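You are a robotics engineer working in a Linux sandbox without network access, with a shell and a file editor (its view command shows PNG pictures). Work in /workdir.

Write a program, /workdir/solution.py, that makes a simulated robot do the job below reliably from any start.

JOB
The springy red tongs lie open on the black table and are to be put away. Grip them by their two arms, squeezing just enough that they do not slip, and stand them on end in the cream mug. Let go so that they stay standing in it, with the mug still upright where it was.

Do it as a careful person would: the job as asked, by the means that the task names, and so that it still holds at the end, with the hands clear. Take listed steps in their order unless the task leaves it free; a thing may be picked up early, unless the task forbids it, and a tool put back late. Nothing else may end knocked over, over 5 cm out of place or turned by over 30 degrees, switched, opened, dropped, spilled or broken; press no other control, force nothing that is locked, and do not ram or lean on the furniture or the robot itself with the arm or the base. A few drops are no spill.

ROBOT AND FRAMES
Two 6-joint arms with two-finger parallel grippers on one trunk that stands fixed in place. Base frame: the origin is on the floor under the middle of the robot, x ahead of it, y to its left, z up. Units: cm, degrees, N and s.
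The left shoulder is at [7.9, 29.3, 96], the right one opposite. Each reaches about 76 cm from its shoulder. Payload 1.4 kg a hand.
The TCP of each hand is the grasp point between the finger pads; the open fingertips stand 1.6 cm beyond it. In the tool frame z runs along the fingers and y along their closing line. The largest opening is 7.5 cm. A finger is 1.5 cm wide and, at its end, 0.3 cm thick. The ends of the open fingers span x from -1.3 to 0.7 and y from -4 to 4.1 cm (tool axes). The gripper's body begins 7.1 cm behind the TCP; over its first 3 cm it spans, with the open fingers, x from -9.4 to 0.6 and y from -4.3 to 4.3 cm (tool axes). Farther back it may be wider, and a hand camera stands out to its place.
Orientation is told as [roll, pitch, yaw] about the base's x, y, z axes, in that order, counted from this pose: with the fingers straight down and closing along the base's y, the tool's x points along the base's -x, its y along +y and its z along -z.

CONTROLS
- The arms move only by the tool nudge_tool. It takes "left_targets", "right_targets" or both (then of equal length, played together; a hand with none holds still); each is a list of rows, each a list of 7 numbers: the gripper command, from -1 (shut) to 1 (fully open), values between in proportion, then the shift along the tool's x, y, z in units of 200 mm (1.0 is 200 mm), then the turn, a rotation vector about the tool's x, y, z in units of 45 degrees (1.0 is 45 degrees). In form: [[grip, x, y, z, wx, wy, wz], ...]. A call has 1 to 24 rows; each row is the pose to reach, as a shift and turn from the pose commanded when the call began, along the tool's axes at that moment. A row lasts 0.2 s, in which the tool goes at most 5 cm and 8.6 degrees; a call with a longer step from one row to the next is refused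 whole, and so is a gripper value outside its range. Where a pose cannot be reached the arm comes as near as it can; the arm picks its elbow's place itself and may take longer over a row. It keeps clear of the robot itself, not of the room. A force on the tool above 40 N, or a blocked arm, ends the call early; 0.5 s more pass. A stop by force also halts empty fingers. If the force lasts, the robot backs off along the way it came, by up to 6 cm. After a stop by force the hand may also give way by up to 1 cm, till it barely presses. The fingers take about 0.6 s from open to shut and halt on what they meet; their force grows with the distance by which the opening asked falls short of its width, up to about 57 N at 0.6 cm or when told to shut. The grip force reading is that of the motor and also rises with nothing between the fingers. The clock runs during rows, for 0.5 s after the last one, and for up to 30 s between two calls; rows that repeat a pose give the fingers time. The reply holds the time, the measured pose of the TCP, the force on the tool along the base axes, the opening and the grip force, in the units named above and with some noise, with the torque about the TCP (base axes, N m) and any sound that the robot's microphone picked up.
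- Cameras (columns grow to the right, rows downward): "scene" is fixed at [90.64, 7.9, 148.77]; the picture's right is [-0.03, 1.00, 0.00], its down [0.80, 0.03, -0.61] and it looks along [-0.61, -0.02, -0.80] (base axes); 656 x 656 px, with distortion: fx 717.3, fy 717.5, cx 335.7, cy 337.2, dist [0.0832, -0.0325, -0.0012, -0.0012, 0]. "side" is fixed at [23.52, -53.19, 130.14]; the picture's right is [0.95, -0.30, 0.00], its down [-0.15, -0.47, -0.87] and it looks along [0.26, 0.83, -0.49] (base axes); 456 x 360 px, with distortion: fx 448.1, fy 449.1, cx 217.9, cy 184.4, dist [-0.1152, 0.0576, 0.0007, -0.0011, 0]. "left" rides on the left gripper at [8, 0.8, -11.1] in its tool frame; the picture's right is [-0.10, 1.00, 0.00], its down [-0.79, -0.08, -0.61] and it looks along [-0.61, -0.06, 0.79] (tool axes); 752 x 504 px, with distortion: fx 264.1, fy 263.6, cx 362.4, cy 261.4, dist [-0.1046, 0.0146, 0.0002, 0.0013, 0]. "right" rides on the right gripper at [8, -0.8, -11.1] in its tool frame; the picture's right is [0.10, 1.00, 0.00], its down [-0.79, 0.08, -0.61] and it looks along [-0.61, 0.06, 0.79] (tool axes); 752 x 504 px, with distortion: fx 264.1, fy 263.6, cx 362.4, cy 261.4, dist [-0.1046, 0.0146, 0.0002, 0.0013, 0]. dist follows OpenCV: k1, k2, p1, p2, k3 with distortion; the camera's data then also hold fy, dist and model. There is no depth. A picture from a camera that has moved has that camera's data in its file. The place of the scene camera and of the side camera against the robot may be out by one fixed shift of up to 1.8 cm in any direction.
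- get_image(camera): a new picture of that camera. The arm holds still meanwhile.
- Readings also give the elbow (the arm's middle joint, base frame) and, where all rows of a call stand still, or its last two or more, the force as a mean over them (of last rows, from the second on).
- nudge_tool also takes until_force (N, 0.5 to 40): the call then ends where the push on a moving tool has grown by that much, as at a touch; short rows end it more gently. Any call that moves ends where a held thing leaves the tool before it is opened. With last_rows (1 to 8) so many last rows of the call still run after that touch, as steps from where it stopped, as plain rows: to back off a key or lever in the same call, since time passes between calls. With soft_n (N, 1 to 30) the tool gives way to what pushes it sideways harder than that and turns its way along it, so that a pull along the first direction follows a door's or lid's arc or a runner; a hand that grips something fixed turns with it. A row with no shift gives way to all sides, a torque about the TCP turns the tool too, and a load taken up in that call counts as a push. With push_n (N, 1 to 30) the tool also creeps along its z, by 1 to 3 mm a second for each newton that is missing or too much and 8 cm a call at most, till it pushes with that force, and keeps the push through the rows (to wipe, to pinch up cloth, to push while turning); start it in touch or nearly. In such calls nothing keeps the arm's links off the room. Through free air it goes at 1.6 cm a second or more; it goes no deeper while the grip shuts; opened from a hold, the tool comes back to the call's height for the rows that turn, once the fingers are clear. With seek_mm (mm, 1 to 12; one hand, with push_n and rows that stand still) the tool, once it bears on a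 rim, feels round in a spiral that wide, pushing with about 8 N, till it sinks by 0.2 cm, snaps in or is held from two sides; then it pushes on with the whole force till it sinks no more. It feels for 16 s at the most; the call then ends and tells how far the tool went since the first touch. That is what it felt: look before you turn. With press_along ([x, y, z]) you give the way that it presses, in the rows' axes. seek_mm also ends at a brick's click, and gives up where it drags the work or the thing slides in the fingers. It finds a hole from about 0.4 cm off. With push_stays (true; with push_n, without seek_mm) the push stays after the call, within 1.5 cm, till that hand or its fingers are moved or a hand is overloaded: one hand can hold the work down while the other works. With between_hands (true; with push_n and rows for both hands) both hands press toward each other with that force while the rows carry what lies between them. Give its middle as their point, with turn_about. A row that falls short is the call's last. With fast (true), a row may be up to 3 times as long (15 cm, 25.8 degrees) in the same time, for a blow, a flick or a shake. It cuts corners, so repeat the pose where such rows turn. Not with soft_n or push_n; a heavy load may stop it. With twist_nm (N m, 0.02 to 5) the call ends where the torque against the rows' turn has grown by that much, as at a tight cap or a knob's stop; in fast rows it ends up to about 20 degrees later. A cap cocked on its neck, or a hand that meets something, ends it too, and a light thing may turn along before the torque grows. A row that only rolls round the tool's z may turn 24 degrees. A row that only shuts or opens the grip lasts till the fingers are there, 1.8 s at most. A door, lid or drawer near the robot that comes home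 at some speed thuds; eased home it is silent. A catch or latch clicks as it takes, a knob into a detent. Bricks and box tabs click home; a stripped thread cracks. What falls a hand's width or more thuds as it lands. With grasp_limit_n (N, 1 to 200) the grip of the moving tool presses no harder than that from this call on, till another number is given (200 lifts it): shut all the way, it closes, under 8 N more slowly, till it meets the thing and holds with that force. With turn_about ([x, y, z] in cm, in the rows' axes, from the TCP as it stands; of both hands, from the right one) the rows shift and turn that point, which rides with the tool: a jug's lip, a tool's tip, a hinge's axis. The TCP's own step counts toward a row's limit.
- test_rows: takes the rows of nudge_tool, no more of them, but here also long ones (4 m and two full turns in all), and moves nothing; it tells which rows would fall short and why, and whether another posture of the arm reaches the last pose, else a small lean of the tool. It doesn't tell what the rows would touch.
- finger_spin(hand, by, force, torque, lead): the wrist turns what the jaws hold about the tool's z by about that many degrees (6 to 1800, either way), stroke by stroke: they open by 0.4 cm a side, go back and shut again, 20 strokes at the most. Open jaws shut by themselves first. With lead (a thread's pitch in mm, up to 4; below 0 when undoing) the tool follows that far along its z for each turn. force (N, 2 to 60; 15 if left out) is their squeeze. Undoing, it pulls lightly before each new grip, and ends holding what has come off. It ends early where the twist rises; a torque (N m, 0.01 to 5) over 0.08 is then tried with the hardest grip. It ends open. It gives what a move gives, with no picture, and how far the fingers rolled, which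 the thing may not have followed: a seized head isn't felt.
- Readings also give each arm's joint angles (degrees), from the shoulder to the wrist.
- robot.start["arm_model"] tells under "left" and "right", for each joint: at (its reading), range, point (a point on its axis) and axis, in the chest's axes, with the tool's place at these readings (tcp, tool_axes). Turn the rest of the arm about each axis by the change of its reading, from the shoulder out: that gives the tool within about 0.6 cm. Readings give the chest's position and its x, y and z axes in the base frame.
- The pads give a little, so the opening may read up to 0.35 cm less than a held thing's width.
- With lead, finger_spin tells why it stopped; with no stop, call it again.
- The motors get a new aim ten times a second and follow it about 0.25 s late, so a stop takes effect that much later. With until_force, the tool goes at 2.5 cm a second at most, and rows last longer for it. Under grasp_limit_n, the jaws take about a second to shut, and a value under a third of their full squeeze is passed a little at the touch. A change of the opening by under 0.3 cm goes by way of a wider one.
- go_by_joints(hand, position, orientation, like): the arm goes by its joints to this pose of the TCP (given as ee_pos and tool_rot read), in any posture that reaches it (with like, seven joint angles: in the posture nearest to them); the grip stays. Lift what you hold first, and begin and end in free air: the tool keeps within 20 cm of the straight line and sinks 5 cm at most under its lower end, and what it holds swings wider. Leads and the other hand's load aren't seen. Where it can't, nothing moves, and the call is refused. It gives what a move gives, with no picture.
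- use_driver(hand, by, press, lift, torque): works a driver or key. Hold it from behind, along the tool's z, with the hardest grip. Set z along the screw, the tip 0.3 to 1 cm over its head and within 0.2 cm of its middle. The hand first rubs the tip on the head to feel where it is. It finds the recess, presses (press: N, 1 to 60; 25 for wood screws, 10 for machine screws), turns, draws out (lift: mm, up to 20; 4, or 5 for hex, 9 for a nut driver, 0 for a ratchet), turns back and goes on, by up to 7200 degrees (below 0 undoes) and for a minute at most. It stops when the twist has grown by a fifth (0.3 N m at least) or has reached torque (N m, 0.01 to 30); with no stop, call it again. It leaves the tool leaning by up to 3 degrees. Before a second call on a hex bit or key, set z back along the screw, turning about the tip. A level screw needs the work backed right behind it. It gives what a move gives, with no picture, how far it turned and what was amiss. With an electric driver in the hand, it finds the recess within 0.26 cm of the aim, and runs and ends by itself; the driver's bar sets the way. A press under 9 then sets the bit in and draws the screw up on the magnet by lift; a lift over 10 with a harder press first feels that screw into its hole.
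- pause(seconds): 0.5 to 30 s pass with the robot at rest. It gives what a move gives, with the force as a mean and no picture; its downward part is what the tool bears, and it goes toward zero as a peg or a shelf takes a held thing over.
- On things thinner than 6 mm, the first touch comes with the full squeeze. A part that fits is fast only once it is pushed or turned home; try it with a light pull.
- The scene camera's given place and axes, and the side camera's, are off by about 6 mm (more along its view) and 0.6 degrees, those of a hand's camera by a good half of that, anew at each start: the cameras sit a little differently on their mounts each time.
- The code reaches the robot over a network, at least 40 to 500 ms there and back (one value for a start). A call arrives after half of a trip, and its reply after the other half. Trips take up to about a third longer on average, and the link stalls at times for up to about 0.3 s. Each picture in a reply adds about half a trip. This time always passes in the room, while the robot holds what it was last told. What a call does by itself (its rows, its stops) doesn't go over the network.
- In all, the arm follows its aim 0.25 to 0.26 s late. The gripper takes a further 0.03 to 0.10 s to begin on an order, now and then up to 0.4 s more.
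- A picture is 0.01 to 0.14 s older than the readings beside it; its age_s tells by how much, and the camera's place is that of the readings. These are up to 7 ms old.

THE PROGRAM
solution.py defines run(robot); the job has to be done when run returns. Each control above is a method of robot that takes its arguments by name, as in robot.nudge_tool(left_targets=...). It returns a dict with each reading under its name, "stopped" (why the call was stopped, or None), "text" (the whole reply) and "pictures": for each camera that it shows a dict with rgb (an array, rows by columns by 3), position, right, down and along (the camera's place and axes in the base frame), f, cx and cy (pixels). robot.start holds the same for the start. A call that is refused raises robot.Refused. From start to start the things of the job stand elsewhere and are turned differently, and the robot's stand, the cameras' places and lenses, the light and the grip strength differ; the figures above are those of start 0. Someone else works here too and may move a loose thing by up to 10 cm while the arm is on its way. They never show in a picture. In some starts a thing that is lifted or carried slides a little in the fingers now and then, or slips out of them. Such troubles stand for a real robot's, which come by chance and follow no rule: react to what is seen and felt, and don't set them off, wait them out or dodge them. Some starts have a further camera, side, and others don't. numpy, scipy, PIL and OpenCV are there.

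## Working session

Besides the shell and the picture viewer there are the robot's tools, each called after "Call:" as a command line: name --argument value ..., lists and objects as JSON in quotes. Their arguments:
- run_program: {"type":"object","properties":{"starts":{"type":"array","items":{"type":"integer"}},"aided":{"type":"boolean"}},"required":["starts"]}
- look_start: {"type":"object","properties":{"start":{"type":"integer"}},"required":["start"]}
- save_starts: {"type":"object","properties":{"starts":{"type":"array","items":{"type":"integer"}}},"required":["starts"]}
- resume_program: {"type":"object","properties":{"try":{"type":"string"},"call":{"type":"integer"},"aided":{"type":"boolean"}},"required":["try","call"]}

Start 0 reads:
time_s: 0.0
left_ee_pos: [35.04, 18.27, 95.88]
left_tool_rot: [0.2, -0.3, -0.2]
left_contact_force: [0.4, 1.0, -0.2]
left_ft_torque: [0.02, 0.0, -0.01]
left_opening: 7.5
left_grip_force: 0.1
left_joint angles: [19.5, 18.0, 0.0, 88.5, 73.3, 90.2, 19.3]
left_elbow: [15.63, 26.58, 121.43]
right_ee_pos: [26.29, -7.68, 99.82]
right_tool_rot: [0.0, -0.3, 0.1]
right_contact_force: [-0.3, -0.1, 0.6]
right_ft_torque: [0.02, -0.05, 0.03]
right_opening: 7.5
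right_grip_force: 0.1
right_joint angles: [42.2, 13.4, 0.0, 85.4, 81.1, 90.2, 42.1]
right_elbow: [12.06, -24.54, 121.59]
chest position: [0.01, 0.02, 96.0]
chest axes: [[1.0, -0.0002, 0.0], [0.0002, 1.0, 0.0], [0.0, 0.0, 1.0]]
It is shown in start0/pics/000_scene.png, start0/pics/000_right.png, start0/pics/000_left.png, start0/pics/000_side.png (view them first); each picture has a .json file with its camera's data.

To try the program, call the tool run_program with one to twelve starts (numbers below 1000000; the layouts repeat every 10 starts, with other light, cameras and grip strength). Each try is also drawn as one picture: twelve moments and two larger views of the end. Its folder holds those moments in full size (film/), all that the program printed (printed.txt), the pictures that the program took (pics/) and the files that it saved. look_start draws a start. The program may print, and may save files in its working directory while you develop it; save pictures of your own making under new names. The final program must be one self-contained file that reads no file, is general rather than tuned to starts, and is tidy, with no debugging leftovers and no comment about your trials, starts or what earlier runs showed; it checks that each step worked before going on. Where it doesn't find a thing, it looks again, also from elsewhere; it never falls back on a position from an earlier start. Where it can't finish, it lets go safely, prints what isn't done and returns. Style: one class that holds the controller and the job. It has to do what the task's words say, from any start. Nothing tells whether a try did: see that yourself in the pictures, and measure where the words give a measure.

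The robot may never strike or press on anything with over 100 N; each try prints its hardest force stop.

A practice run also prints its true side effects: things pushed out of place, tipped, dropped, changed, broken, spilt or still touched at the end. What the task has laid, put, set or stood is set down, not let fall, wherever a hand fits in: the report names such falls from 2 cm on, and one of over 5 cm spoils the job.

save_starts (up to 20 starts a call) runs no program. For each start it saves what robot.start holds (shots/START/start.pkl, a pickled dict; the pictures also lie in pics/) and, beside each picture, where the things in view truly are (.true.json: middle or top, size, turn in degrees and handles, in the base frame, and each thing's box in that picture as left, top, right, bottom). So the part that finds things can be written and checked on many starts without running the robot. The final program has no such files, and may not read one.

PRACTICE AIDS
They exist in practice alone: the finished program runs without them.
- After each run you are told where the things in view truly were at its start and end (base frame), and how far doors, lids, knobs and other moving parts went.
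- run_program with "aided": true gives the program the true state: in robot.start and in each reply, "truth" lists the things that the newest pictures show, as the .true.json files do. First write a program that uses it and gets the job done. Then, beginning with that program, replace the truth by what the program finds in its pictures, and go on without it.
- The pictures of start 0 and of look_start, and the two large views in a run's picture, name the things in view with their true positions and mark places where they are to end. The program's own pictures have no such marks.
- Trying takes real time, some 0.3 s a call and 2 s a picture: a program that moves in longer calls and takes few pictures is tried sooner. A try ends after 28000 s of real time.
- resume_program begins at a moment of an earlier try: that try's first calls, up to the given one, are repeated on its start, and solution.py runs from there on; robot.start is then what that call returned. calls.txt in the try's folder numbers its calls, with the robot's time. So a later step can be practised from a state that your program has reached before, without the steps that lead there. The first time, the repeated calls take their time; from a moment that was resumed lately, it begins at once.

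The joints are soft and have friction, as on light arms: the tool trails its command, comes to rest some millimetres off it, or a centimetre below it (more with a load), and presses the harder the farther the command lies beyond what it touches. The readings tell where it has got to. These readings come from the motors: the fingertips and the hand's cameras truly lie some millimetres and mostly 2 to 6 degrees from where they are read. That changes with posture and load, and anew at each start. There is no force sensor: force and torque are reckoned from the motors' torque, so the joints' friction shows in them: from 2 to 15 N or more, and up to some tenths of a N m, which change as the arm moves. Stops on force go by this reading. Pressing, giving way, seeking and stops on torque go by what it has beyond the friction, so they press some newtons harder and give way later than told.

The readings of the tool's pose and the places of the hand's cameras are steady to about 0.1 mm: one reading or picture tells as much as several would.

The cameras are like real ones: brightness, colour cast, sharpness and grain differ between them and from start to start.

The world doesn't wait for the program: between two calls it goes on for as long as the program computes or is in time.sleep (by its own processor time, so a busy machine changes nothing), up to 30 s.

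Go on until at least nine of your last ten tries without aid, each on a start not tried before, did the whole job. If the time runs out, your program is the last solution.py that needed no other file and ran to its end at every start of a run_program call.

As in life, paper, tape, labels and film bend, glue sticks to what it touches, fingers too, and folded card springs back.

```bash
cd /workdir; ls -laR . | head -50; cat start0/pics/*.json; nproc; free -g; python3 -c "import cv2, scipy, numpy; print(cv2.__version__, scipy.__version__, numpy.__version__)"; pip list 2>/dev/null
```

```text
.:
total 16
drwxr-xr-x  4 agent agent 4096 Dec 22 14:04 .
drwxr-xr-x 22 root  root  4096 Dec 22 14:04 ..
drwxr-xr-x  2 agent agent 4096 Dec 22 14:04 pics
drwxr-xr-x  3 agent agent 4096 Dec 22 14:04 start0

./pics:
total 8
drwxr-xr-x 2 agent agent 4096 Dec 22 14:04 .
drwxr-xr-x 4 agent agent 4096 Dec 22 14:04 ..

./start0:
total 12
drwxr-xr-x 3 agent agent 4096 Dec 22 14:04 .
drwxr-xr-x 4 agent agent 4096 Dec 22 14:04 ..
drwxr-xr-x 2 agent agent 4096 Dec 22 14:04 pics

./start0/pics:
total 1656
drwxr-xr-x 2 agent agent   4096 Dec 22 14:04 .
drwxr-xr-x 3 agent agent   4096 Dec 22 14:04 ..
-rw-r--r-- 1 agent agent    275 Jan  1  1970 000_left.json
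-rw-r--r-- 1 agent agent 454178 Jan  1  1970 000_left.png
-rw-r--r-- 1 agent agent    272 Jan  1  1970 000_right.json
-rw-r--r-- 1 agent agent 474939 Jan  1  1970 000_right.png
-rw-r--r-- 1 agent agent    272 Jan  1  1970 000_scene.json
-rw-r--r-- 1 agent agent 513017 Jan  1  1970 000_scene.png
-rw-r--r-- 1 agent agent    275 Jan  1  1970 000_side.json
-rw-r--r-- 1 agent agent 222975 Jan  1  1970 000_side.png
{"position": [26.95, 19.02, 106.98], "right": [0.1019, 0.9948, 0.0031], "down": [0.7831, -0.0822, 0.6165], "along": [0.6135, -0.0604, -0.7874], "f": 264.1, "cx": 362.4, "cy": 261.4, "fy": 263.6, "dist": [-0.1046, 0.0146, 0.0002, 0.0013, 0], "model": "radial", "age_s": 0.041}{"position": [18.24, -8.36, 110.89], "right": [-0.0996, 0.995, -0.0017], "down": [0.7835, 0.0795, 0.6163], "along": [0.6133, 0.06, -0.7875], "f": 264.1, "cx": 362.4, "cy": 261.4, "fy": 263.6, "dist": [-0.1046, 0.0146, 0.0002, 0.0013, 0], "model": "radial", "age_s": 0.024}{"position": [90.64, 7.9, 148.77], "right": [-0.0342, 0.9994, 0.0], "down": [0.795, 0.0272, -0.606], "along": [-0.6056, -0.0207, -0.7955], "f": 717.3, "cx": 335.7, "cy": 337.2, "fy": 717.5, "dist": [0.0832, -0.0325, -0.0012, -0.0012, 0], "model": "radial", "age_s": 0.034}{"position": [23.52, -53.19, 130.14], "right": [0.9546, -0.2978, 0.0], "down": [-0.1457, -0.467, -0.8722], "along": [0.2597, 0.8326, -0.4892], "f": 448.1, "cx": 217.9, "cy": 184.4, "fy": 449.1, "dist": [-0.1152, 0.0576, 0.0007, -0.0011, 0], "model": "radial", "age_s": 0.031}2
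               total        used        free      shared  buff/cache   available
Mem:               3           0           3           0           0           3
Swap:              0           0           0
4.12.0 1.16.1 2.3.5
```

View /workdir/start0/pics/000_scene.png

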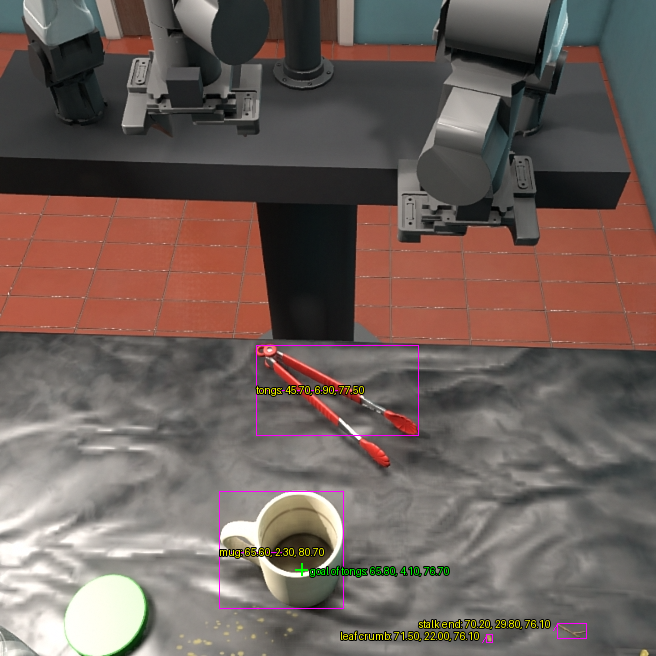

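View /workdir/start0/pics/000_right.png

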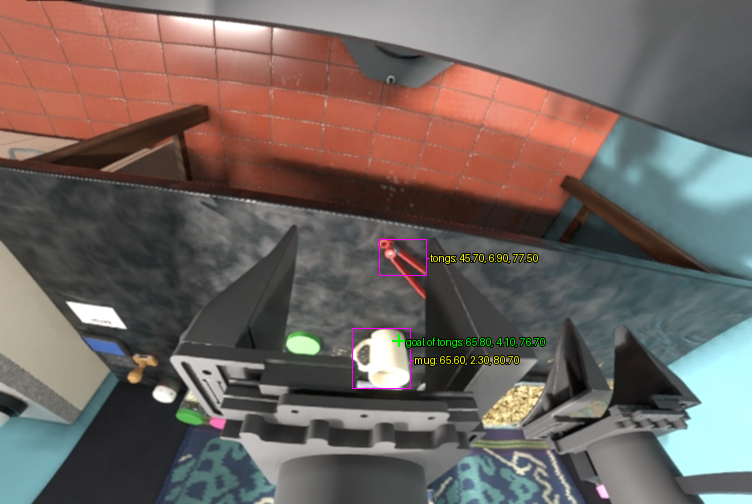

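View /workdir/start0/pics/000_left.png

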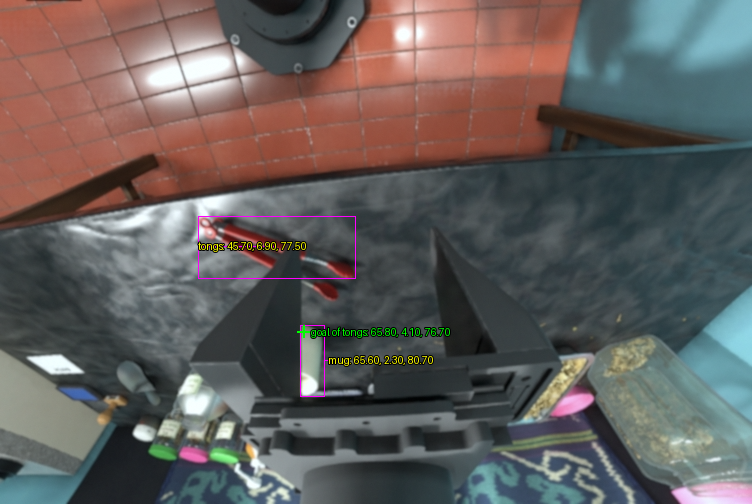

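View /workdir/start0/pics/000_side.png

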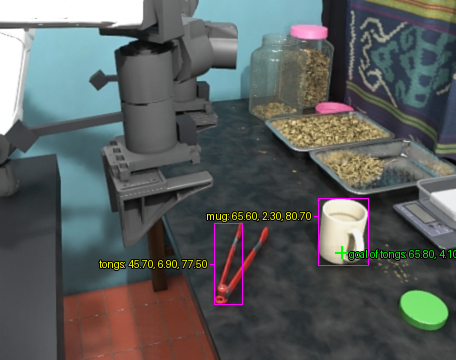

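Call:
save_starts --starts '[0,1,2,3,4,5,6,7,8,9,10,11,12,13,14,15,16,17,18,19]'

```text
shots/0: start.pkl, pics/000_scene.true.json, pics/000_right.true.json, pics/000_left.true.json, pics/000_side.true.json
shots/1: start.pkl, pics/000_scene.true.json, pics/000_right.true.json, pics/000_left.true.json, pics/000_side.true.json
shots/2: start.pkl, pics/000_scene.true.json, pics/000_right.true.json, pics/000_left.true.json, pics/000_side.true.json
shots/3: start.pkl, pics/000_scene.true.json, pics/000_right.true.json, pics/000_left.true.json, pics/000_side.true.json
shots/4: start.pkl, pics/000_scene.true.json, pics/000_right.true.json, pics/000_left.true.json, pics/000_side.true.json
shots/5: start.pkl, pics/000_scene.true.json, pics/000_right.true.json, pics/000_left.true.json, pics/000_side.true.json
shots/6: start.pkl, pics/000_scene.true.json, pics/000_right.true.json, pics/000_left.true.json, pics/000_side.true.json
shots/7: start.pkl, pics/000_scene.true.json, pics/000_right.true.json, pics/000_left.true.json, pics/000_side.true.json
shots/8: start.pkl, pics/000_scene.true.json, pics/000_right.true.json, pics/000_left.true.json, pics/000_side.true.json
shots/9: start.pkl, pics/000_scene.true.json, pics/000_right.true.json, pics/000_left.true.json, pics/000_side.true.json
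shots/10: start.pkl, pics/000_scene.true.json, pics/000_right.true.json, pics/000_left.true.json, pics/000_side.true.json
shots/11: start.pkl, pics/000_scene.true.json, pics/000_right.true.json, pics/000_left.true.json, pics/000_side.true.json
shots/12: start.pkl, pics/000_scene.true.json, pics/000_right.true.json, pics/000_left.true.json, pics/000_side.true.json
shots/13: start.pkl, pics/000_scene.true.json, pics/000_right.true.json, pics/000_left.true.json, pics/000_side.true.json
shots/14: start.pkl, pics/000_scene.true.json, pics/000_right.true.json, pics/000_left.true.json, pics/000_side.true.json
shots/15: start.pkl, pics/000_scene.true.json, pics/000_right.true.json, pics/000_left.true.json, pics/000_side.true.json
shots/16: start.pkl, pics/000_scene.true.json, pics/000_right.true.json, pics/000_left.true.json, pics/000_side.true.json
shots/17: start.pkl, pics/000_scene.true.json, pics/000_right.true.json, pics/000_left.true.json, pics/000_side.true.json
shots/18: start.pkl, pics/000_scene.true.json, pics/000_right.true.json, pics/000_left.true.json, pics/000_side.true.json
shots/19: start.pkl, pics/000_scene.true.json, pics/000_right.true.json, pics/000_left.true.json, pics/000_side.true.json
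```

```bash
cd /workdir; ls -R shots/0; cat shots/0/pics/*.true.json; python3 -c "
import pickle
s=pickle.load(open('shots/0/start.pkl','rb'))
import pprint
for k,v in s.items():
    if k=='pictures':
        for c,p in v.items(): print(c,{a:(b if a!='rgb' else b.shape) for a,b in p.items()})
    else: print(k); pprint.pprint(v,width=200)
"
```

```text
shots/0:
pics
start.pkl

shots/0/pics:
000_left.json
000_left.png
000_left.true.json
000_right.json
000_right.png
000_right.true.json
000_scene.json
000_scene.png
000_scene.true.json
000_side.json
000_side.png
000_side.true.json
{"time_s": 0.0, "things": [{"name": "tongs", "centre": [45.7, 6.9, 77.5], "size": [20.4, 3.8, 3.0], "yaw": 53.0, "tilt": 0, "foot_top_z": [76.0, 79.0], "handles": [[45.2, 4.4, 77.5]], "box": [198, 216, 355, 278]}, {"name": "used mug", "top": [65.8, 4.1, 76.7], "size": [5.1, 5.1], "yaw": -97.0}, {"name": "mug", "centre": [65.6, 2.3, 80.7], "size": [11.6, 7.8, 9.5], "yaw": -97.0, "tilt": 0, "foot_top_z": [76.0, 85.5], "handles": [[64.9, -3.0, 81.5]], "box": [300, 325, 324, 396]}, {"name": "leaf crumb", "centre": [71.5, 22.0, 76.1], "size": [0.7, 0.4, 0.1], "yaw": 30.0, "tilt": 0, "foot_top_z": [76.0, 76.1]}, {"name": "stalk end", "centre": [70.2, 29.8, 76.1], "size": [2.4, 0.9, 0.2], "yaw": 60.0, "tilt": 0, "foot_top_z": [76.0, 76.2]}]}{"time_s": 0.0, "things": [{"name": "tongs", "centre": [45.7, 6.9, 77.5], "size": [20.4, 3.8, 3.0], "yaw": 53.0, "tilt": 0, "foot_top_z": [76.0, 79.0], "handles": [[45.2, 4.4, 77.5]], "box": [379, 239, 426, 275]}, {"name": "used mug", "top": [65.8, 4.1, 76.7], "size": [5.1, 5.1], "yaw": -97.0}, {"name": "mug", "centre": [65.6, 2.3, 80.7], "size": [11.6, 7.8, 9.5], "yaw": -97.0, "tilt": 0, "foot_top_z": [76.0, 85.5], "handles": [[64.9, -3.0, 81.5]], "box": [352, 328,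 410, 388]}, {"name": "leaf crumb", "centre": [71.5, 22.0, 76.1], "size": [0.7, 0.4, 0.1], "yaw": 30.0, "tilt": 0, "foot_top_z": [76.0, 76.1]}, {"name": "stalk end", "centre": [70.2, 29.8, 76.1], "size": [2.4, 0.9, 0.2], "yaw": 60.0, "tilt": 0, "foot_top_z": [76.0, 76.2]}]}{"time_s": 0.0, "things": [{"name": "tongs", "centre": [45.7, 6.9, 77.5], "size": [20.4, 3.8, 3.0], "yaw": 53.0, "tilt": 0, "foot_top_z": [76.0, 79.0], "handles": [[45.2, 4.4, 77.5]], "box": [256, 345, 418, 435]}, {"name": "used mug", "top": [65.8, 4.1, 76.7], "size": [5.1, 5.1], "yaw": -97.0}, {"name": "mug", "centre": [65.6, 2.3, 80.7], "size": [11.6, 7.8, 9.5], "yaw": -97.0, "tilt": 0, "foot_top_z": [76.0, 85.5], "handles": [[64.9, -3.0, 81.5]], "box": [219, 491, 343, 608]}, {"name": "leaf crumb", "centre": [71.5, 22.0, 76.1], "size": [0.7, 0.4, 0.1], "yaw": 30.0, "tilt": 0, "foot_top_z": [76.0, 76.1], "box": [486, 634, 492, 642]}, {"name": "stalk end", "centre": [70.2, 29.8, 76.1], "size": [2.4, 0.9, 0.2], "yaw": 60.0, "tilt": 0, "foot_top_z": [76.0, 76.2], "box": [557, 623, 586, 638]}]}{"time_s": 0.0, "things": [{"name": "tongs", "centre": [45.7, 6.9, 77.5], "size": [20.4, 3.8, 3.0], "yaw": 53.0, "tilt": 0, "foot_top_z": [76.0, 79.0], "handles": [[45.2, 4.4, 77.5]], "box": [214, 223, 242, 304]}, {"name": "used mug", "top": [65.8, 4.1, 76.7], "size": [5.1, 5.1], "yaw": -97.0}, {"name": "mug", "centre": [65.6, 2.3, 80.7], "size": [11.6, 7.8, 9.5], "yaw": -97.0, "tilt": 0, "foot_top_z": [76.0, 85.5], "handles": [[64.9, -3.0, 81.5]], "box": [318, 198, 368, 265]}, {"name": "leaf crumb", "centre": [71.5, 22.0, 76.1], "size": [0.7, 0.4, 0.1], "yaw": 30.0, "tilt": 0, "foot_top_z": [76.0, 76.1]}, {"name": "stalk end", "centre": [70.2, 29.8, 76.1], "size": [2.4, 0.9, 0.2], "yaw": 60.0, "tilt": 0, "foot_top_z":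 [76.0, 76.2]}]}stopped
None
text
('time_s: 0.0\n'
 'left_ee_pos: [35.04, 18.27, 95.88]\n'
 'left_tool_rot: [0.2, -0.3, -0.2]\n'
 'left_contact_force: [0.4, 1.0, -0.2]\n'
 'left_ft_torque: [0.02, 0.0, -0.01]\n'
 'left_opening: 7.5\n'
 'left_grip_force: 0.1\n'
 'left_joint angles: [19.5, 18.0, 0.0, 88.5, 73.3, 90.2, 19.3]\n'
 'left_elbow: [15.63, 26.58, 121.43]\n'
 'right_ee_pos: [26.29, -7.68, 99.82]\n'
 'right_tool_rot: [0.0, -0.3, 0.1]\n'
 'right_contact_force: [-0.3, -0.1, 0.6]\n'
 'right_ft_torque: [0.02, -0.05, 0.03]\n'
 'right_opening: 7.5\n'
 'right_grip_force: 0.1\n'
 'right_joint angles: [42.2, 13.4, 0.0, 85.4, 81.1, 90.2, 42.1]\n'
 'right_elbow: [12.06, -24.54, 121.59]\n'
 'chest position: [0.01, 0.02, 96.0]\n'
 'chest axes: [[1.0, -0.0002, 0.0], [0.0002, 1.0, 0.0], [0.0, 0.0, 1.0]]')
time_s
0.0
left_ee_pos
[35.04, 18.27, 95.88]
left_tool_rot
[0.2, -0.3, -0.2]
left_contact_force
[0.4, 1.0, -0.2]
left_ft_torque
[0.02, 0.0, -0.01]
left_opening
7.5
left_grip_force
0.1
left_joint angles
[19.5, 18.0, 0.0, 88.5, 73.3, 90.2, 19.3]
left_elbow
[15.63, 26.58, 121.43]
right_ee_pos
[26.29, -7.68, 99.82]
right_tool_rot
[0.0, -0.3, 0.1]
right_contact_force
[-0.3, -0.1, 0.6]
right_ft_torque
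[0.02, -0.05, 0.03]
right_opening
7.5
right_grip_force
0.1
right_joint angles
[42.2, 13.4, 0.0, 85.4, 81.1, 90.2, 42.1]
right_elbow
[12.06, -24.54, 121.59]
chest position
[0.01, 0.02, 96.0]
chest axes
[[1.0, -0.0002, 0.0], [0.0002, 1.0, 0.0], [0.0, 0.0, 1.0]]
scene {'position': array([ 90.64,   7.9 , 148.77]), 'right': array([-0.0342,  0.9994,  0.    ]), 'down': array([ 0.795 ,  0.0272, -0.606 ]), 'along': array([-0.6056, -0.0207, -0.7955]), 'f': 717.3, 'cx': 335.7, 'cy': 337.2, 'fy': 717.5, 'dist': array([ 0.0832, -0.0325, -0.0012, -0.0012,  0.    ]), 'model': 'radial', 'age_s': 0.034, 'rgb': (656, 656, 3)}
right {'position': array([ 18.24,  -8.36, 110.89]), 'right': array([-0.0996,  0.995 , -0.0017]), 'down': array([0.7835, 0.0795, 0.6163]), 'along': array([ 0.6133,  0.06  , -0.7875]), 'f': 264.1, 'cx': 362.4, 'cy': 261.4, 'fy': 263.6, 'dist': array([-0.1046,  0.0146,  0.0002,  0.0013,  0.    ]), 'model': 'radial', 'age_s': 0.024, 'rgb': (504, 752, 3)}
left {'position': array([ 26.95,  19.02, 106.98]), 'right': array([0.1019, 0.9948, 0.0031]), 'down': array([ 0.7831, -0.0822,  0.6165]), 'along': array([ 0.6135, -0.0604, -0.7874]), 'f': 264.1, 'cx': 362.4, 'cy': 261.4, 'fy': 263.6, 'dist': array([-0.1046,  0.0146,  0.0002,  0.0013,  0.    ]), 'model': 'radial', 'age_s': 0.041, 'rgb': (504, 752, 3)}
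side {'position': array([ 23.52, -53.19, 130.14]), 'right': array([ 0.9546, -0.2978,  0.    ]), 'down': array([-0.1457, -0.467 , -0.8722]), 'along': array([ 0.2597,  0.8326, -0.4892]), 'f': 448.1, 'cx': 217.9, 'cy': 184.4, 'fy': 449.1, 'dist': array([-0.1152,  0.0576,  0.0007, -0.0011,  0.    ]), 'model': 'radial', 'age_s': 0.031, 'rgb': (360, 456, 3)}
arm_model
{'left': {'at': [19.48, 17.98, 0.0, 88.46, 73.34, 90.24, 19.26],
          'axis': [[0.0, 0.0, -1.0], [0.3335, 0.9427, 0.0], [0.0, 0.0, 0.0], [0.3335, 0.9427, 0.0], [0.3335, 0.9427, 0.0], [0.9427, -0.3335, 0.0039], [-0.005, -0.0026, 1.0]],
          'point': [[6.0, 30.0, -4.09], [7.88, 29.33, 0.0], [7.88, 29.33, 0.0], [15.57, 26.61, 25.11], [39.32, 18.21, 23.93], [43.07, 16.88, 16.55], [39.37, 18.21, 13.0]],
          'range': [[-148.0, 173.0], [-88.0, 118.0], [0.0, 0.0], [2.0, 175.0], [-88.0, 88.0], [2.0, 178.0], [-118.0, 118.0]],
          'slides': [False, False, False, False, False, False, False],
          'tcp': [35.03, 18.26, -0.12],
          'tool_axes': [[-1.0, 0.0039, -0.005], [0.0039, 1.0, 0.0027], [0.005, 0.0026, -1.0]]},
 'right': {'at': [42.25, 13.38, 0.0, 85.37, 81.08, 90.22, 42.11],
           'axis': [[0.0, 0.0, 1.0], [-0.6724, 0.7402, 0.0], [0.0, 0.0, 0.0], [-0.6724, 0.7402, 0.0], [-0.6724, 0.7402, 0.0], [-0.7402, -0.6723, -0.0029], [0.0047, -0.0008, -1.0]],
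           'point': [[6.0, -30.0, -4.09], [7.48, -28.65, 0.0], [7.48, -28.65, 0.0], [12.0, -24.55, 25.68], [30.6, -7.65, 27.88], [33.54, -4.98, 20.5], [30.64, -7.64, 16.96]],
           'range': [[-148.0, 173.0], [-88.0, 118.0], [0.0, 0.0], [2.0, 175.0], [-88.0, 88.0], [2.0, 178.0], [-118.0, 118.0]],
           'slides': [False, False, False, False, False, False, False],
           'tcp': [26.3, -7.66, 3.83],
           'tool_axes': [[-1.0, -0.0025, -0.0047], [-0.0025, 1.0, -0.0008], [0.0047, -0.0008, -1.0]]}}
```

```bash
cd /workdir; cat > show.py <<'E'
import pickle, json, numpy as np, cv2, glob
for i in range(20):
    s=pickle.load(open(f'shots/{i}/start.pkl','rb'))
    t=json.load(open(f'shots/{i}/pics/000_scene.true.json'))
    print(i, list(s['pictures']), s['left_ee_pos'], s['right_ee_pos'], s['chest position'], s['pictures']['scene']['position'], s['pictures']['scene']['rgb'].shape, s['pictures']['left']['rgb'].shape)
    for th in t['things']:
        print('    ',{k:v for k,v in th.items() if k not in('box',)})
ims=[]
for i in range(20):
    s=pickle.load(open(f'shots/{i}/start.pkl','rb'))
    im=s['pictures']['scene']['rgb'][:,:,::-1].copy()
    h,w=im.shape[:2]; sc=480/max(h,w); im=cv2.resize(im,None,fx=sc,fy=sc,interpolation=cv2.INTER_AREA)
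    c=np.zeros((480,480,3),np.uint8); c[:im.shape[0],:im.shape[1]]=im
    cv2.putText(c,str(i),(5,25),0,0.9,(0,255,255),2); ims.append(c)
cv2.imwrite('m0.png',np.vstack([np.hstack(ims[r*4:r*4+4]) for r in range(3)]))
cv2.imwrite('m1.png',np.vstack([np.hstack(ims[r*4:r*4+4]) for r in range(3,5)]))
E
python3 show.py
```

```text
0 ['scene', 'right', 'left', 'side'] [35.04, 18.27, 95.88] [26.29, -7.68, 99.82] [0.01, 0.02, 96.0] [ 90.64   7.9  148.77] (656, 656, 3) (504, 752, 3)
     {'name': 'tongs', 'centre': [45.7, 6.9, 77.5], 'size': [20.4, 3.8, 3.0], 'yaw': 53.0, 'tilt': 0, 'foot_top_z': [76.0, 79.0], 'handles': [[45.2, 4.4, 77.5]]}
     {'name': 'used mug', 'top': [65.8, 4.1, 76.7], 'size': [5.1, 5.1], 'yaw': -97.0}
     {'name': 'mug', 'centre': [65.6, 2.3, 80.7], 'size': [11.6, 7.8, 9.5], 'yaw': -97.0, 'tilt': 0, 'foot_top_z': [76.0, 85.5], 'handles': [[64.9, -3.0, 81.5]]}
     {'name': 'leaf crumb', 'centre': [71.5, 22.0, 76.1], 'size': [0.7, 0.4, 0.1], 'yaw': 30.0, 'tilt': 0, 'foot_top_z': [76.0, 76.1]}
     {'name': 'stalk end', 'centre': [70.2, 29.8, 76.1], 'size': [2.4, 0.9, 0.2], 'yaw': 60.0, 'tilt': 0, 'foot_top_z': [76.0, 76.2]}
1 ['scene', 'right', 'left', 'side'] [31.58, 53.36, 95.95] [30.47, -13.5, 98.28] [0.01, -0.0, 96.01] [ 33.83  70.92 154.65] (656, 656, 3) (504, 752, 3)
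     {'name': 'tongs', 'centre': [58.2, 11.5, 77.5], 'size': [20.4, 3.8, 3.0], 'yaw': 173.0, 'tilt': 0, 'foot_top_z': [76.0, 79.0], 'handles': [[60.7, 12.4, 77.5]]}
     {'name': 'used mug', 'top': [59.5, -6.0, 76.7], 'size': [5.1, 5.1], 'yaw': -149.0}
     {'name': 'mug', 'centre': [58.0, -6.9, 80.7], 'size': [11.6, 7.8, 9.5], 'yaw': -149.0, 'tilt': 0, 'foot_top_z': [76.0, 85.5], 'handles': [[53.4, -9.7, 81.5]]}
     {'name': 'small screw lid', 'centre': [66.0, -19.0, 76.7], 'size': [7.6, 7.6, 1.4], 'yaw': -90.0, 'tilt': 0, 'foot_top_z': [76.0, 77.4]}
2 ['scene', 'right', 'left', 'side'] [32.52, 8.19, 95.88] [34.15, -19.83, 95.87] [0.01, 0.01, 96.0] [ 88.13 -22.83 149.25] (656, 656, 3) (504, 752, 3)
     {'name': 'tongs', 'centre': [57.3, -2.6, 77.5], 'size': [20.4, 3.8, 3.0], 'yaw': -78.0, 'tilt': 0, 'foot_top_z': [76.0, 79.0], 'handles': [[55.7, -0.6, 77.5]]}
     {'name': 'used mug', 'top': [60.6, -20.8, 76.7], 'size': [5.1, 5.1], 'yaw': -77.0}
     {'name': 'mug', 'centre': [61.0, -22.6, 80.7], 'size': [11.6, 7.8, 9.5], 'yaw': -77.0, 'tilt': 0, 'foot_top_z': [76.0, 85.5], 'handles': [[62.2, -27.8, 81.5]]}
3 ['scene', 'right', 'left', 'side'] [33.86, 20.45, 95.87] [30.55, -13.54, 95.91] [0.0, -0.0, 96.01] [101.45   8.09 139.73] (656, 656, 3) (504, 752, 3)
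     {'name': 'tongs', 'centre': [50.5, 13.2, 77.5], 'size': [20.4, 3.8, 3.0], 'yaw': 48.0, 'tilt': 0, 'foot_top_z': [76.0, 79.0], 'handles': [[49.7, 10.7, 77.5]]}
     {'name': 'used mug', 'top': [63.1, -7.3, 76.7], 'size': [5.1, 5.1], 'yaw': 160.0}
     {'name': 'mug', 'centre': [61.4, -6.7, 80.7], 'size': [11.6, 7.8, 9.5], 'yaw': 160.0, 'tilt': 0, 'foot_top_z': [76.0, 85.5], 'handles': [[56.4, -4.9, 81.5]]}
4 ['scene', 'right', 'left', 'side'] [25.48, 47.33, 101.07] [31.01, -12.25, 98.61] [0.03, 0.01, 95.99] [ 86.92 -20.09 151.8 ] (656, 656, 3) (504, 752, 3)
     {'name': 'tongs', 'centre': [59.7, 13.9, 77.5], 'size': [20.4, 3.8, 3.0], 'yaw': 93.0, 'tilt': 0, 'foot_top_z': [76.0, 79.0], 'handles': [[60.9, 11.6, 77.5]]}
     {'name': 'used mug', 'top': [63.1, -6.9, 76.7], 'size': [5.1, 5.1], 'yaw': -69.0}
     {'name': 'mug', 'centre': [63.7, -8.6, 80.7], 'size': [11.6, 7.8, 9.5], 'yaw': -69.0, 'tilt': 0, 'foot_top_z': [76.0, 85.5], 'handles': [[65.6, -13.6, 81.5]]}
5 ['scene', 'right', 'left', 'side'] [29.76, 15.4, 102.53] [34.73, -18.74, 95.86] [-0.01, 0.0, 96.01] [ 95.06 -27.95 135.51] (656, 656, 3) (504, 752, 3)
     {'name': 'tongs', 'centre': [60.1, 12.8, 77.5], 'size': [20.4, 3.8, 3.0], 'yaw': -121.0, 'tilt': 0, 'foot_top_z': [76.0, 79.0], 'handles': [[60.3, 15.4, 77.5]]}
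     {'name': 'used mug', 'top': [44.4, -13.8, 76.7], 'size': [5.1, 5.1], 'yaw': -151.0}
     {'name': 'mug', 'centre': [42.8, -14.7, 80.7], 'size': [11.6, 7.8, 9.5], 'yaw': -151.0, 'tilt': 0, 'foot_top_z': [76.0, 85.5], 'handles': [[38.1, -17.3, 81.5]]}
     {'name': 'small screw lid', 'centre': [71.0, -19.0, 76.7], 'size': [7.6, 7.6, 1.4], 'yaw': -90.0, 'tilt': 0, 'foot_top_z': [76.0, 77.4]}
6 ['scene', 'right', 'left', 'side'] [31.95, 23.28, 99.0] [31.61, -10.92, 95.86] [-0.01, 0.01, 96.02] [ 97.14  35.71 125.21] (656, 656, 3) (504, 752, 3)
     {'name': 'tongs', 'centre': [54.1, 16.0, 77.5], 'size': [20.4, 3.8, 3.0], 'yaw': 144.0, 'tilt': 0, 'foot_top_z': [76.0, 79.0], 'handles': [[56.6, 15.6, 77.5]]}
     {'name': 'used mug', 'top': [57.5, 0.3, 76.7], 'size': [5.1, 5.1], 'yaw': -51.0}
     {'name': 'mug', 'centre': [58.6, -1.1, 80.7], 'size': [11.6, 7.8, 9.5], 'yaw': -51.0, 'tilt': 0, 'foot_top_z': [76.0, 85.5], 'handles': [[62.0, -5.3, 81.5]]}
     {'name': 'small screw lid', 'centre': [71.0, -14.0, 76.7], 'size': [7.6, 7.6, 1.4], 'yaw': -90.0, 'tilt': 0, 'foot_top_z': [76.0, 77.4]}
7 ['scene', 'right', 'left', 'side'] [34.19, 19.94, 97.94] [26.66, -6.09, 101.25] [0.01, 0.0, 96.01] [ 80.22  -5.05 143.47] (656, 656, 3) (504, 752, 3)
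     {'name': 'tongs', 'centre': [44.9, 11.7, 77.5], 'size': [20.4, 3.8, 3.0], 'yaw': -158.0, 'tilt': 0, 'foot_top_z': [76.0, 79.0], 'handles': [[46.6, 13.6, 77.5]]}
     {'name': 'mug', 'centre': [39.8, -3.7, 80.7], 'size': [11.6, 7.8, 9.5], 'yaw': -129.0, 'tilt': 0, 'foot_top_z': [76.0, 85.5], 'handles': [[36.4, -7.9, 81.5]]}
8 ['scene', 'right', 'left', 'side'] [30.33, 13.93, 98.25] [30.39, -13.89, 95.89] [0.01, 0.0, 96.0] [ 90.3    0.47 138.82] (656, 656, 3) (504, 752, 3)
     {'name': 'tongs', 'centre': [45.4, 11.1, 77.5], 'size': [20.4, 3.8, 3.0], 'yaw': -147.0, 'tilt': 0, 'foot_top_z': [76.0, 79.0], 'handles': [[46.7, 13.3, 77.5]]}
     {'name': 'used mug', 'top': [47.4, -10.9, 76.7], 'size': [5.1, 5.1], 'yaw': -136.0}
     {'name': 'mug', 'centre': [46.1, -12.2, 80.7], 'size': [11.6, 7.8, 9.5], 'yaw': -136.0, 'tilt': 0, 'foot_top_z': [76.0, 85.5], 'handles': [[42.3, -15.9, 81.5]]}
     {'name': 'small screw lid', 'centre': [71.0, -14.0, 76.7], 'size': [7.6, 7.6, 1.4], 'yaw': -90.0, 'tilt': 0, 'foot_top_z': [76.0, 77.4]}
9 ['scene', 'right', 'left', 'side'] [35.8, 24.53, 95.78] [26.3, -6.8, 100.38] [-0.01, 0.01, 96.0] [ 92.04  -3.9  140.62] (656, 656, 3) (504, 752, 3)
     {'name': 'tongs', 'centre': [53.1, 19.8, 77.5], 'size': [20.4, 3.8, 3.0], 'yaw': 158.0, 'tilt': 0, 'foot_top_z': [76.0, 79.0], 'handles': [[55.7, 19.9, 77.5]]}
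     {'name': 'used mug', 'top': [51.6, 3.3, 76.7], 'size': [5.1, 5.1], 'yaw': 70.0}
     {'name': 'mug', 'centre': [52.2, 5.0, 80.7], 'size': [11.6, 7.8, 9.5], 'yaw': 70.0, 'tilt': 0, 'foot_top_z': [76.0, 85.5], 'handles': [[54.0, 10.0, 81.5]]}
     {'name': 'stalk end', 'centre': [65.2, 29.8, 76.1], 'size': [2.4, 0.9, 0.2], 'yaw': 60.0, 'tilt': 0, 'foot_top_z': [76.0, 76.2]}
     {'name': 'leaf crumb', 'centre': [66.5, 22.0, 76.1], 'size': [0.7, 0.4, 0.1], 'yaw': 30.0, 'tilt': 0, 'foot_top_z': [76.0, 76.1]}
10 ['scene', 'right', 'left', 'side'] [33.09, 21.66, 95.82] [31.58, -10.65, 95.88] [0.01, 0.0, 96.01] [ 96.04  16.33 142.72] (656, 656, 3) (504, 752, 3)
     {'name': 'tongs', 'centre': [45.7, 6.9, 77.5], 'size': [20.4, 3.8, 3.0], 'yaw': 53.0, 'tilt': 0, 'foot_top_z': [76.0, 79.0], 'handles': [[45.2, 4.4, 77.5]]}
     {'name': 'used mug', 'top': [65.8, 4.1, 76.7], 'size': [5.1, 5.1], 'yaw': -97.0}
     {'name': 'mug', 'centre': [65.6, 2.3, 80.7], 'size': [11.6, 7.8, 9.5], 'yaw': -97.0, 'tilt': 0, 'foot_top_z': [76.0, 85.5], 'handles': [[64.9, -3.0, 81.5]]}
     {'name': 'small screw lid', 'centre': [71.0, -14.0, 76.7], 'size': [7.6, 7.6, 1.4], 'yaw': -90.0, 'tilt': 0, 'foot_top_z': [76.0, 77.4]}
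11 ['scene', 'right', 'left', 'side'] [34.19, 19.53, 95.88] [30.66, -12.78, 95.86] [-0.02, -0.02, 96.01] [ 91.56  27.55 140.58] (656, 656, 3) (504, 752, 3)
     {'name': 'tongs', 'centre': [58.2, 11.5, 77.5], 'size': [20.4, 3.8, 3.0], 'yaw': 173.0, 'tilt': 0, 'foot_top_z': [76.0, 79.0], 'handles': [[60.7, 12.4, 77.5]]}
     {'name': 'used mug', 'top': [59.5, -6.0, 76.7], 'size': [5.1, 5.1], 'yaw': -149.0}
     {'name': 'mug', 'centre': [58.0, -6.9, 80.7], 'size': [11.6, 7.8, 9.5], 'yaw': -149.0, 'tilt': 0, 'foot_top_z': [76.0, 85.5], 'handles': [[53.4, -9.7, 81.5]]}
     {'name': 'stalk end', 'centre': [65.2, 24.8, 76.1], 'size': [2.4, 0.9, 0.2], 'yaw': 60.0, 'tilt': 0, 'foot_top_z': [76.0, 76.2]}
     {'name': 'leaf crumb', 'centre': [66.5, 17.0, 76.1], 'size': [0.7, 0.4, 0.1], 'yaw': 30.0, 'tilt': 0, 'foot_top_z': [76.0, 76.1]}
     {'name': 'small screw lid', 'centre': [66.0, -19.0, 76.7], 'size': [7.6, 7.6, 1.4], 'yaw': -90.0, 'tilt': 0, 'foot_top_z': [76.0, 77.4]}
     {'name': 'leaf crumb', 'centre': [70.0, 7.0, 76.1], 'size': [0.8, 0.5, 0.1], 'yaw': -80.0, 'tilt': 0, 'foot_top_z': [76.0, 76.1]}
12 ['scene', 'right', 'left', 'side'] [28.91, 42.18, 95.64] [31.22, -24.19, 95.86] [-0.02, -0.0, 95.99] [100.05 -39.61 186.75] (656, 656, 3) (504, 752, 3)
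     {'name': 'tongs', 'centre': [57.3, -2.6, 77.5], 'size': [20.4, 3.8, 3.0], 'yaw': -78.0, 'tilt': 0, 'foot_top_z': [76.0, 79.0], 'handles': [[55.7, -0.6, 77.5]]}
     {'name': 'used mug', 'top': [60.6, -20.8, 76.7], 'size': [5.1, 5.1], 'yaw': -77.0}
     {'name': 'mug', 'centre': [61.0, -22.6, 80.7], 'size': [11.6, 7.8, 9.5], 'yaw': -77.0, 'tilt': 0, 'foot_top_z': [76.0, 85.5], 'handles': [[62.2, -27.8, 81.5]]}
13 ['scene', 'right', 'left', 'side'] [25.48, 47.32, 95.77] [31.1, -12.33, 99.3] [0.0, 0.0, 95.98] [ 93.72 -31.99 136.15] (656, 656, 3) (504, 752, 3)
     {'name': 'tongs', 'centre': [50.5, 13.2, 77.5], 'size': [20.4, 3.8, 3.0], 'yaw': 48.0, 'tilt': 0, 'foot_top_z': [76.0, 79.0], 'handles': [[49.7, 10.7, 77.5]]}
     {'name': 'used mug', 'top': [63.1, -7.3, 76.7], 'size': [5.1, 5.1], 'yaw': 160.0}
     {'name': 'mug', 'centre': [61.4, -6.7, 80.7], 'size': [11.6, 7.8, 9.5], 'yaw': 160.0, 'tilt': 0, 'foot_top_z': [76.0, 85.5], 'handles': [[56.4, -4.9, 81.5]]}
14 ['scene', 'right', 'left', 'side'] [29.56, 15.66, 101.28] [30.46, -13.66, 95.92] [0.0, -0.01, 96.0] [ 96.89 -16.59 140.99] (656, 656, 3) (504, 752, 3)
     {'name': 'tongs', 'centre': [59.7, 13.9, 77.5], 'size': [20.4, 3.8, 3.0], 'yaw': 93.0, 'tilt': 0, 'foot_top_z': [76.0, 79.0], 'handles': [[60.9, 11.6, 77.5]]}
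     {'name': 'used mug', 'top': [63.1, -6.9, 76.7], 'size': [5.1, 5.1], 'yaw': -69.0}
     {'name': 'mug', 'centre': [63.7, -8.6, 80.7], 'size': [11.6, 7.8, 9.5], 'yaw': -69.0, 'tilt': 0, 'foot_top_z': [76.0, 85.5], 'handles': [[65.6, -13.6, 81.5]]}
15 ['scene', 'right', 'left', 'side'] [30.67, 13.05, 95.86] [31.76, -10.48, 95.89] [-0.0, -0.01, 95.99] [ 84.53  41.96 139.87] (656, 656, 3) (504, 752, 3)
     {'name': 'tongs', 'centre': [60.1, 12.8, 77.5], 'size': [20.4, 3.8, 3.0], 'yaw': -121.0, 'tilt': 0, 'foot_top_z': [76.0, 79.0], 'handles': [[60.3, 15.4, 77.5]]}
     {'name': 'used mug', 'top': [44.4, -13.8, 76.7], 'size': [5.1, 5.1], 'yaw': -151.0}
     {'name': 'mug', 'centre': [42.8, -14.7, 80.7], 'size': [11.6, 7.8, 9.5], 'yaw': -151.0, 'tilt': 0, 'foot_top_z': [76.0, 85.5], 'handles': [[38.1, -17.3, 81.5]]}
     {'name': 'small screw lid', 'centre': [71.0, -19.0, 76.7], 'size': [7.6, 7.6, 1.4], 'yaw': -90.0, 'tilt': 0, 'foot_top_z': [76.0, 77.4]}
16 ['scene', 'right', 'left', 'side'] [35.56, 25.67, 95.83] [31.88, -9.6, 95.87] [-0.01, 0.0, 95.99] [ 97.09 -20.88 127.28] (656, 656, 3) (504, 752, 3)
     {'name': 'tongs', 'centre': [54.1, 16.0, 77.5], 'size': [20.4, 3.8, 3.0], 'yaw': 144.0, 'tilt': 0, 'foot_top_z': [76.0, 79.0], 'handles': [[56.6, 15.6, 77.5]]}
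     {'name': 'used mug', 'top': [57.5, 0.3, 76.7], 'size': [5.1, 5.1], 'yaw': -51.0}
     {'name': 'mug', 'centre': [58.6, -1.1, 80.7], 'size': [11.6, 7.8, 9.5], 'yaw': -51.0, 'tilt': 0, 'foot_top_z': [76.0, 85.5], 'handles': [[62.0, -5.3, 81.5]]}
     {'name': 'small screw lid', 'centre': [71.0, -14.0, 76.7], 'size': [7.6, 7.6, 1.4], 'yaw': -90.0, 'tilt': 0, 'foot_top_z': [76.0, 77.4]}
17 ['scene', 'right', 'left', 'side'] [24.33, 48.36, 100.01] [26.52, -6.53, 97.94] [-0.01, 0.0, 96.01] [ 88.03  39.16 146.55] (656, 656, 3) (504, 752, 3)
     {'name': 'tongs', 'centre': [44.9, 11.7, 77.5], 'size': [20.4, 3.8, 3.0], 'yaw': -158.0, 'tilt': 0, 'foot_top_z': [76.0, 79.0], 'handles': [[46.6, 13.6, 77.5]]}
     {'name': 'used mug', 'top': [40.9, -2.3, 76.7], 'size': [5.1, 5.1], 'yaw': -129.0}
     {'name': 'mug', 'centre': [39.8, -3.7, 80.7], 'size': [11.6, 7.8, 9.5], 'yaw': -129.0, 'tilt': 0, 'foot_top_z': [76.0, 85.5], 'handles': [[36.4, -7.9, 81.5]]}
18 ['scene', 'right', 'left', 'side'] [26.27, 46.54, 95.6] [35.15, -18.0, 95.86] [-0.0, -0.01, 95.99] [ 83.59   7.28 156.44] (656, 656, 3) (504, 752, 3)
     {'name': 'tongs', 'centre': [45.4, 11.1, 77.5], 'size': [20.4, 3.8, 3.0], 'yaw': -147.0, 'tilt': 0, 'foot_top_z': [76.0, 79.0], 'handles': [[46.7, 13.3, 77.5]]}
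     {'name': 'used mug', 'top': [47.4, -10.9, 76.7], 'size': [5.1, 5.1], 'yaw': -136.0}
     {'name': 'mug', 'centre': [46.1, -12.2, 80.7], 'size': [11.6, 7.8, 9.5], 'yaw': -136.0, 'tilt': 0, 'foot_top_z': [76.0, 85.5], 'handles': [[42.3, -15.9, 81.5]]}
     {'name': 'small screw lid', 'centre': [71.0, -14.0, 76.7], 'size': [7.6, 7.6, 1.4], 'yaw': -90.0, 'tilt': 0, 'foot_top_z': [76.0, 77.4]}
19 ['scene', 'right', 'left', 'side'] [32.74, 22.04, 95.82] [32.19, -8.4, 95.88] [-0.01, 0.0, 96.0] [ 57.71 -33.71 143.1 ] (656, 656, 3) (504, 752, 3)
     {'name': 'tongs', 'centre': [53.1, 19.8, 77.5], 'size': [20.4, 3.8, 3.0], 'yaw': 158.0, 'tilt': 0, 'foot_top_z': [76.0, 79.0], 'handles': [[55.7, 19.9, 77.5]]}
     {'name': 'mug', 'centre': [52.2, 5.0, 80.7], 'size': [11.6, 7.8, 9.5], 'yaw': 70.0, 'tilt': 0, 'foot_top_z': [76.0, 85.5], 'handles': [[54.0, 10.0, 81.5]]}
     {'name': 'small screw lid', 'centre': [66.0, -14.0, 76.7], 'size': [7.6, 7.6, 1.4], 'yaw': -90.0, 'tilt': 0, 'foot_top_z': [76.0, 77.4]}
     {'name': 'stalk end', 'centre': [65.2, 29.8, 76.1], 'size': [2.4, 0.9, 0.2], 'yaw': 60.0, 'tilt': 0, 'foot_top_z': [76.0, 76.2]}
     {'name': 'leaf crumb', 'centre': [66.5, 22.0, 76.1], 'size': [0.7, 0.4, 0.1], 'yaw': 30.0, 'tilt': 0, 'foot_top_z': [76.0, 76.1]}
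     {'name': 'leaf crumb', 'centre': [67.2, 36.0, 76.1], 'size': [1.0, 0.6, 0.1], 'yaw': -40.0, 'tilt': 0, 'foot_top_z': [76.0, 76.1]}
     {'name': 'leaf crumb', 'centre': [70.0, 12.0, 76.1], 'size': [0.8, 0.5, 0.1], 'yaw': -80.0, 'tilt': 0, 'foot_top_z': [76.0, 76.1]}
```

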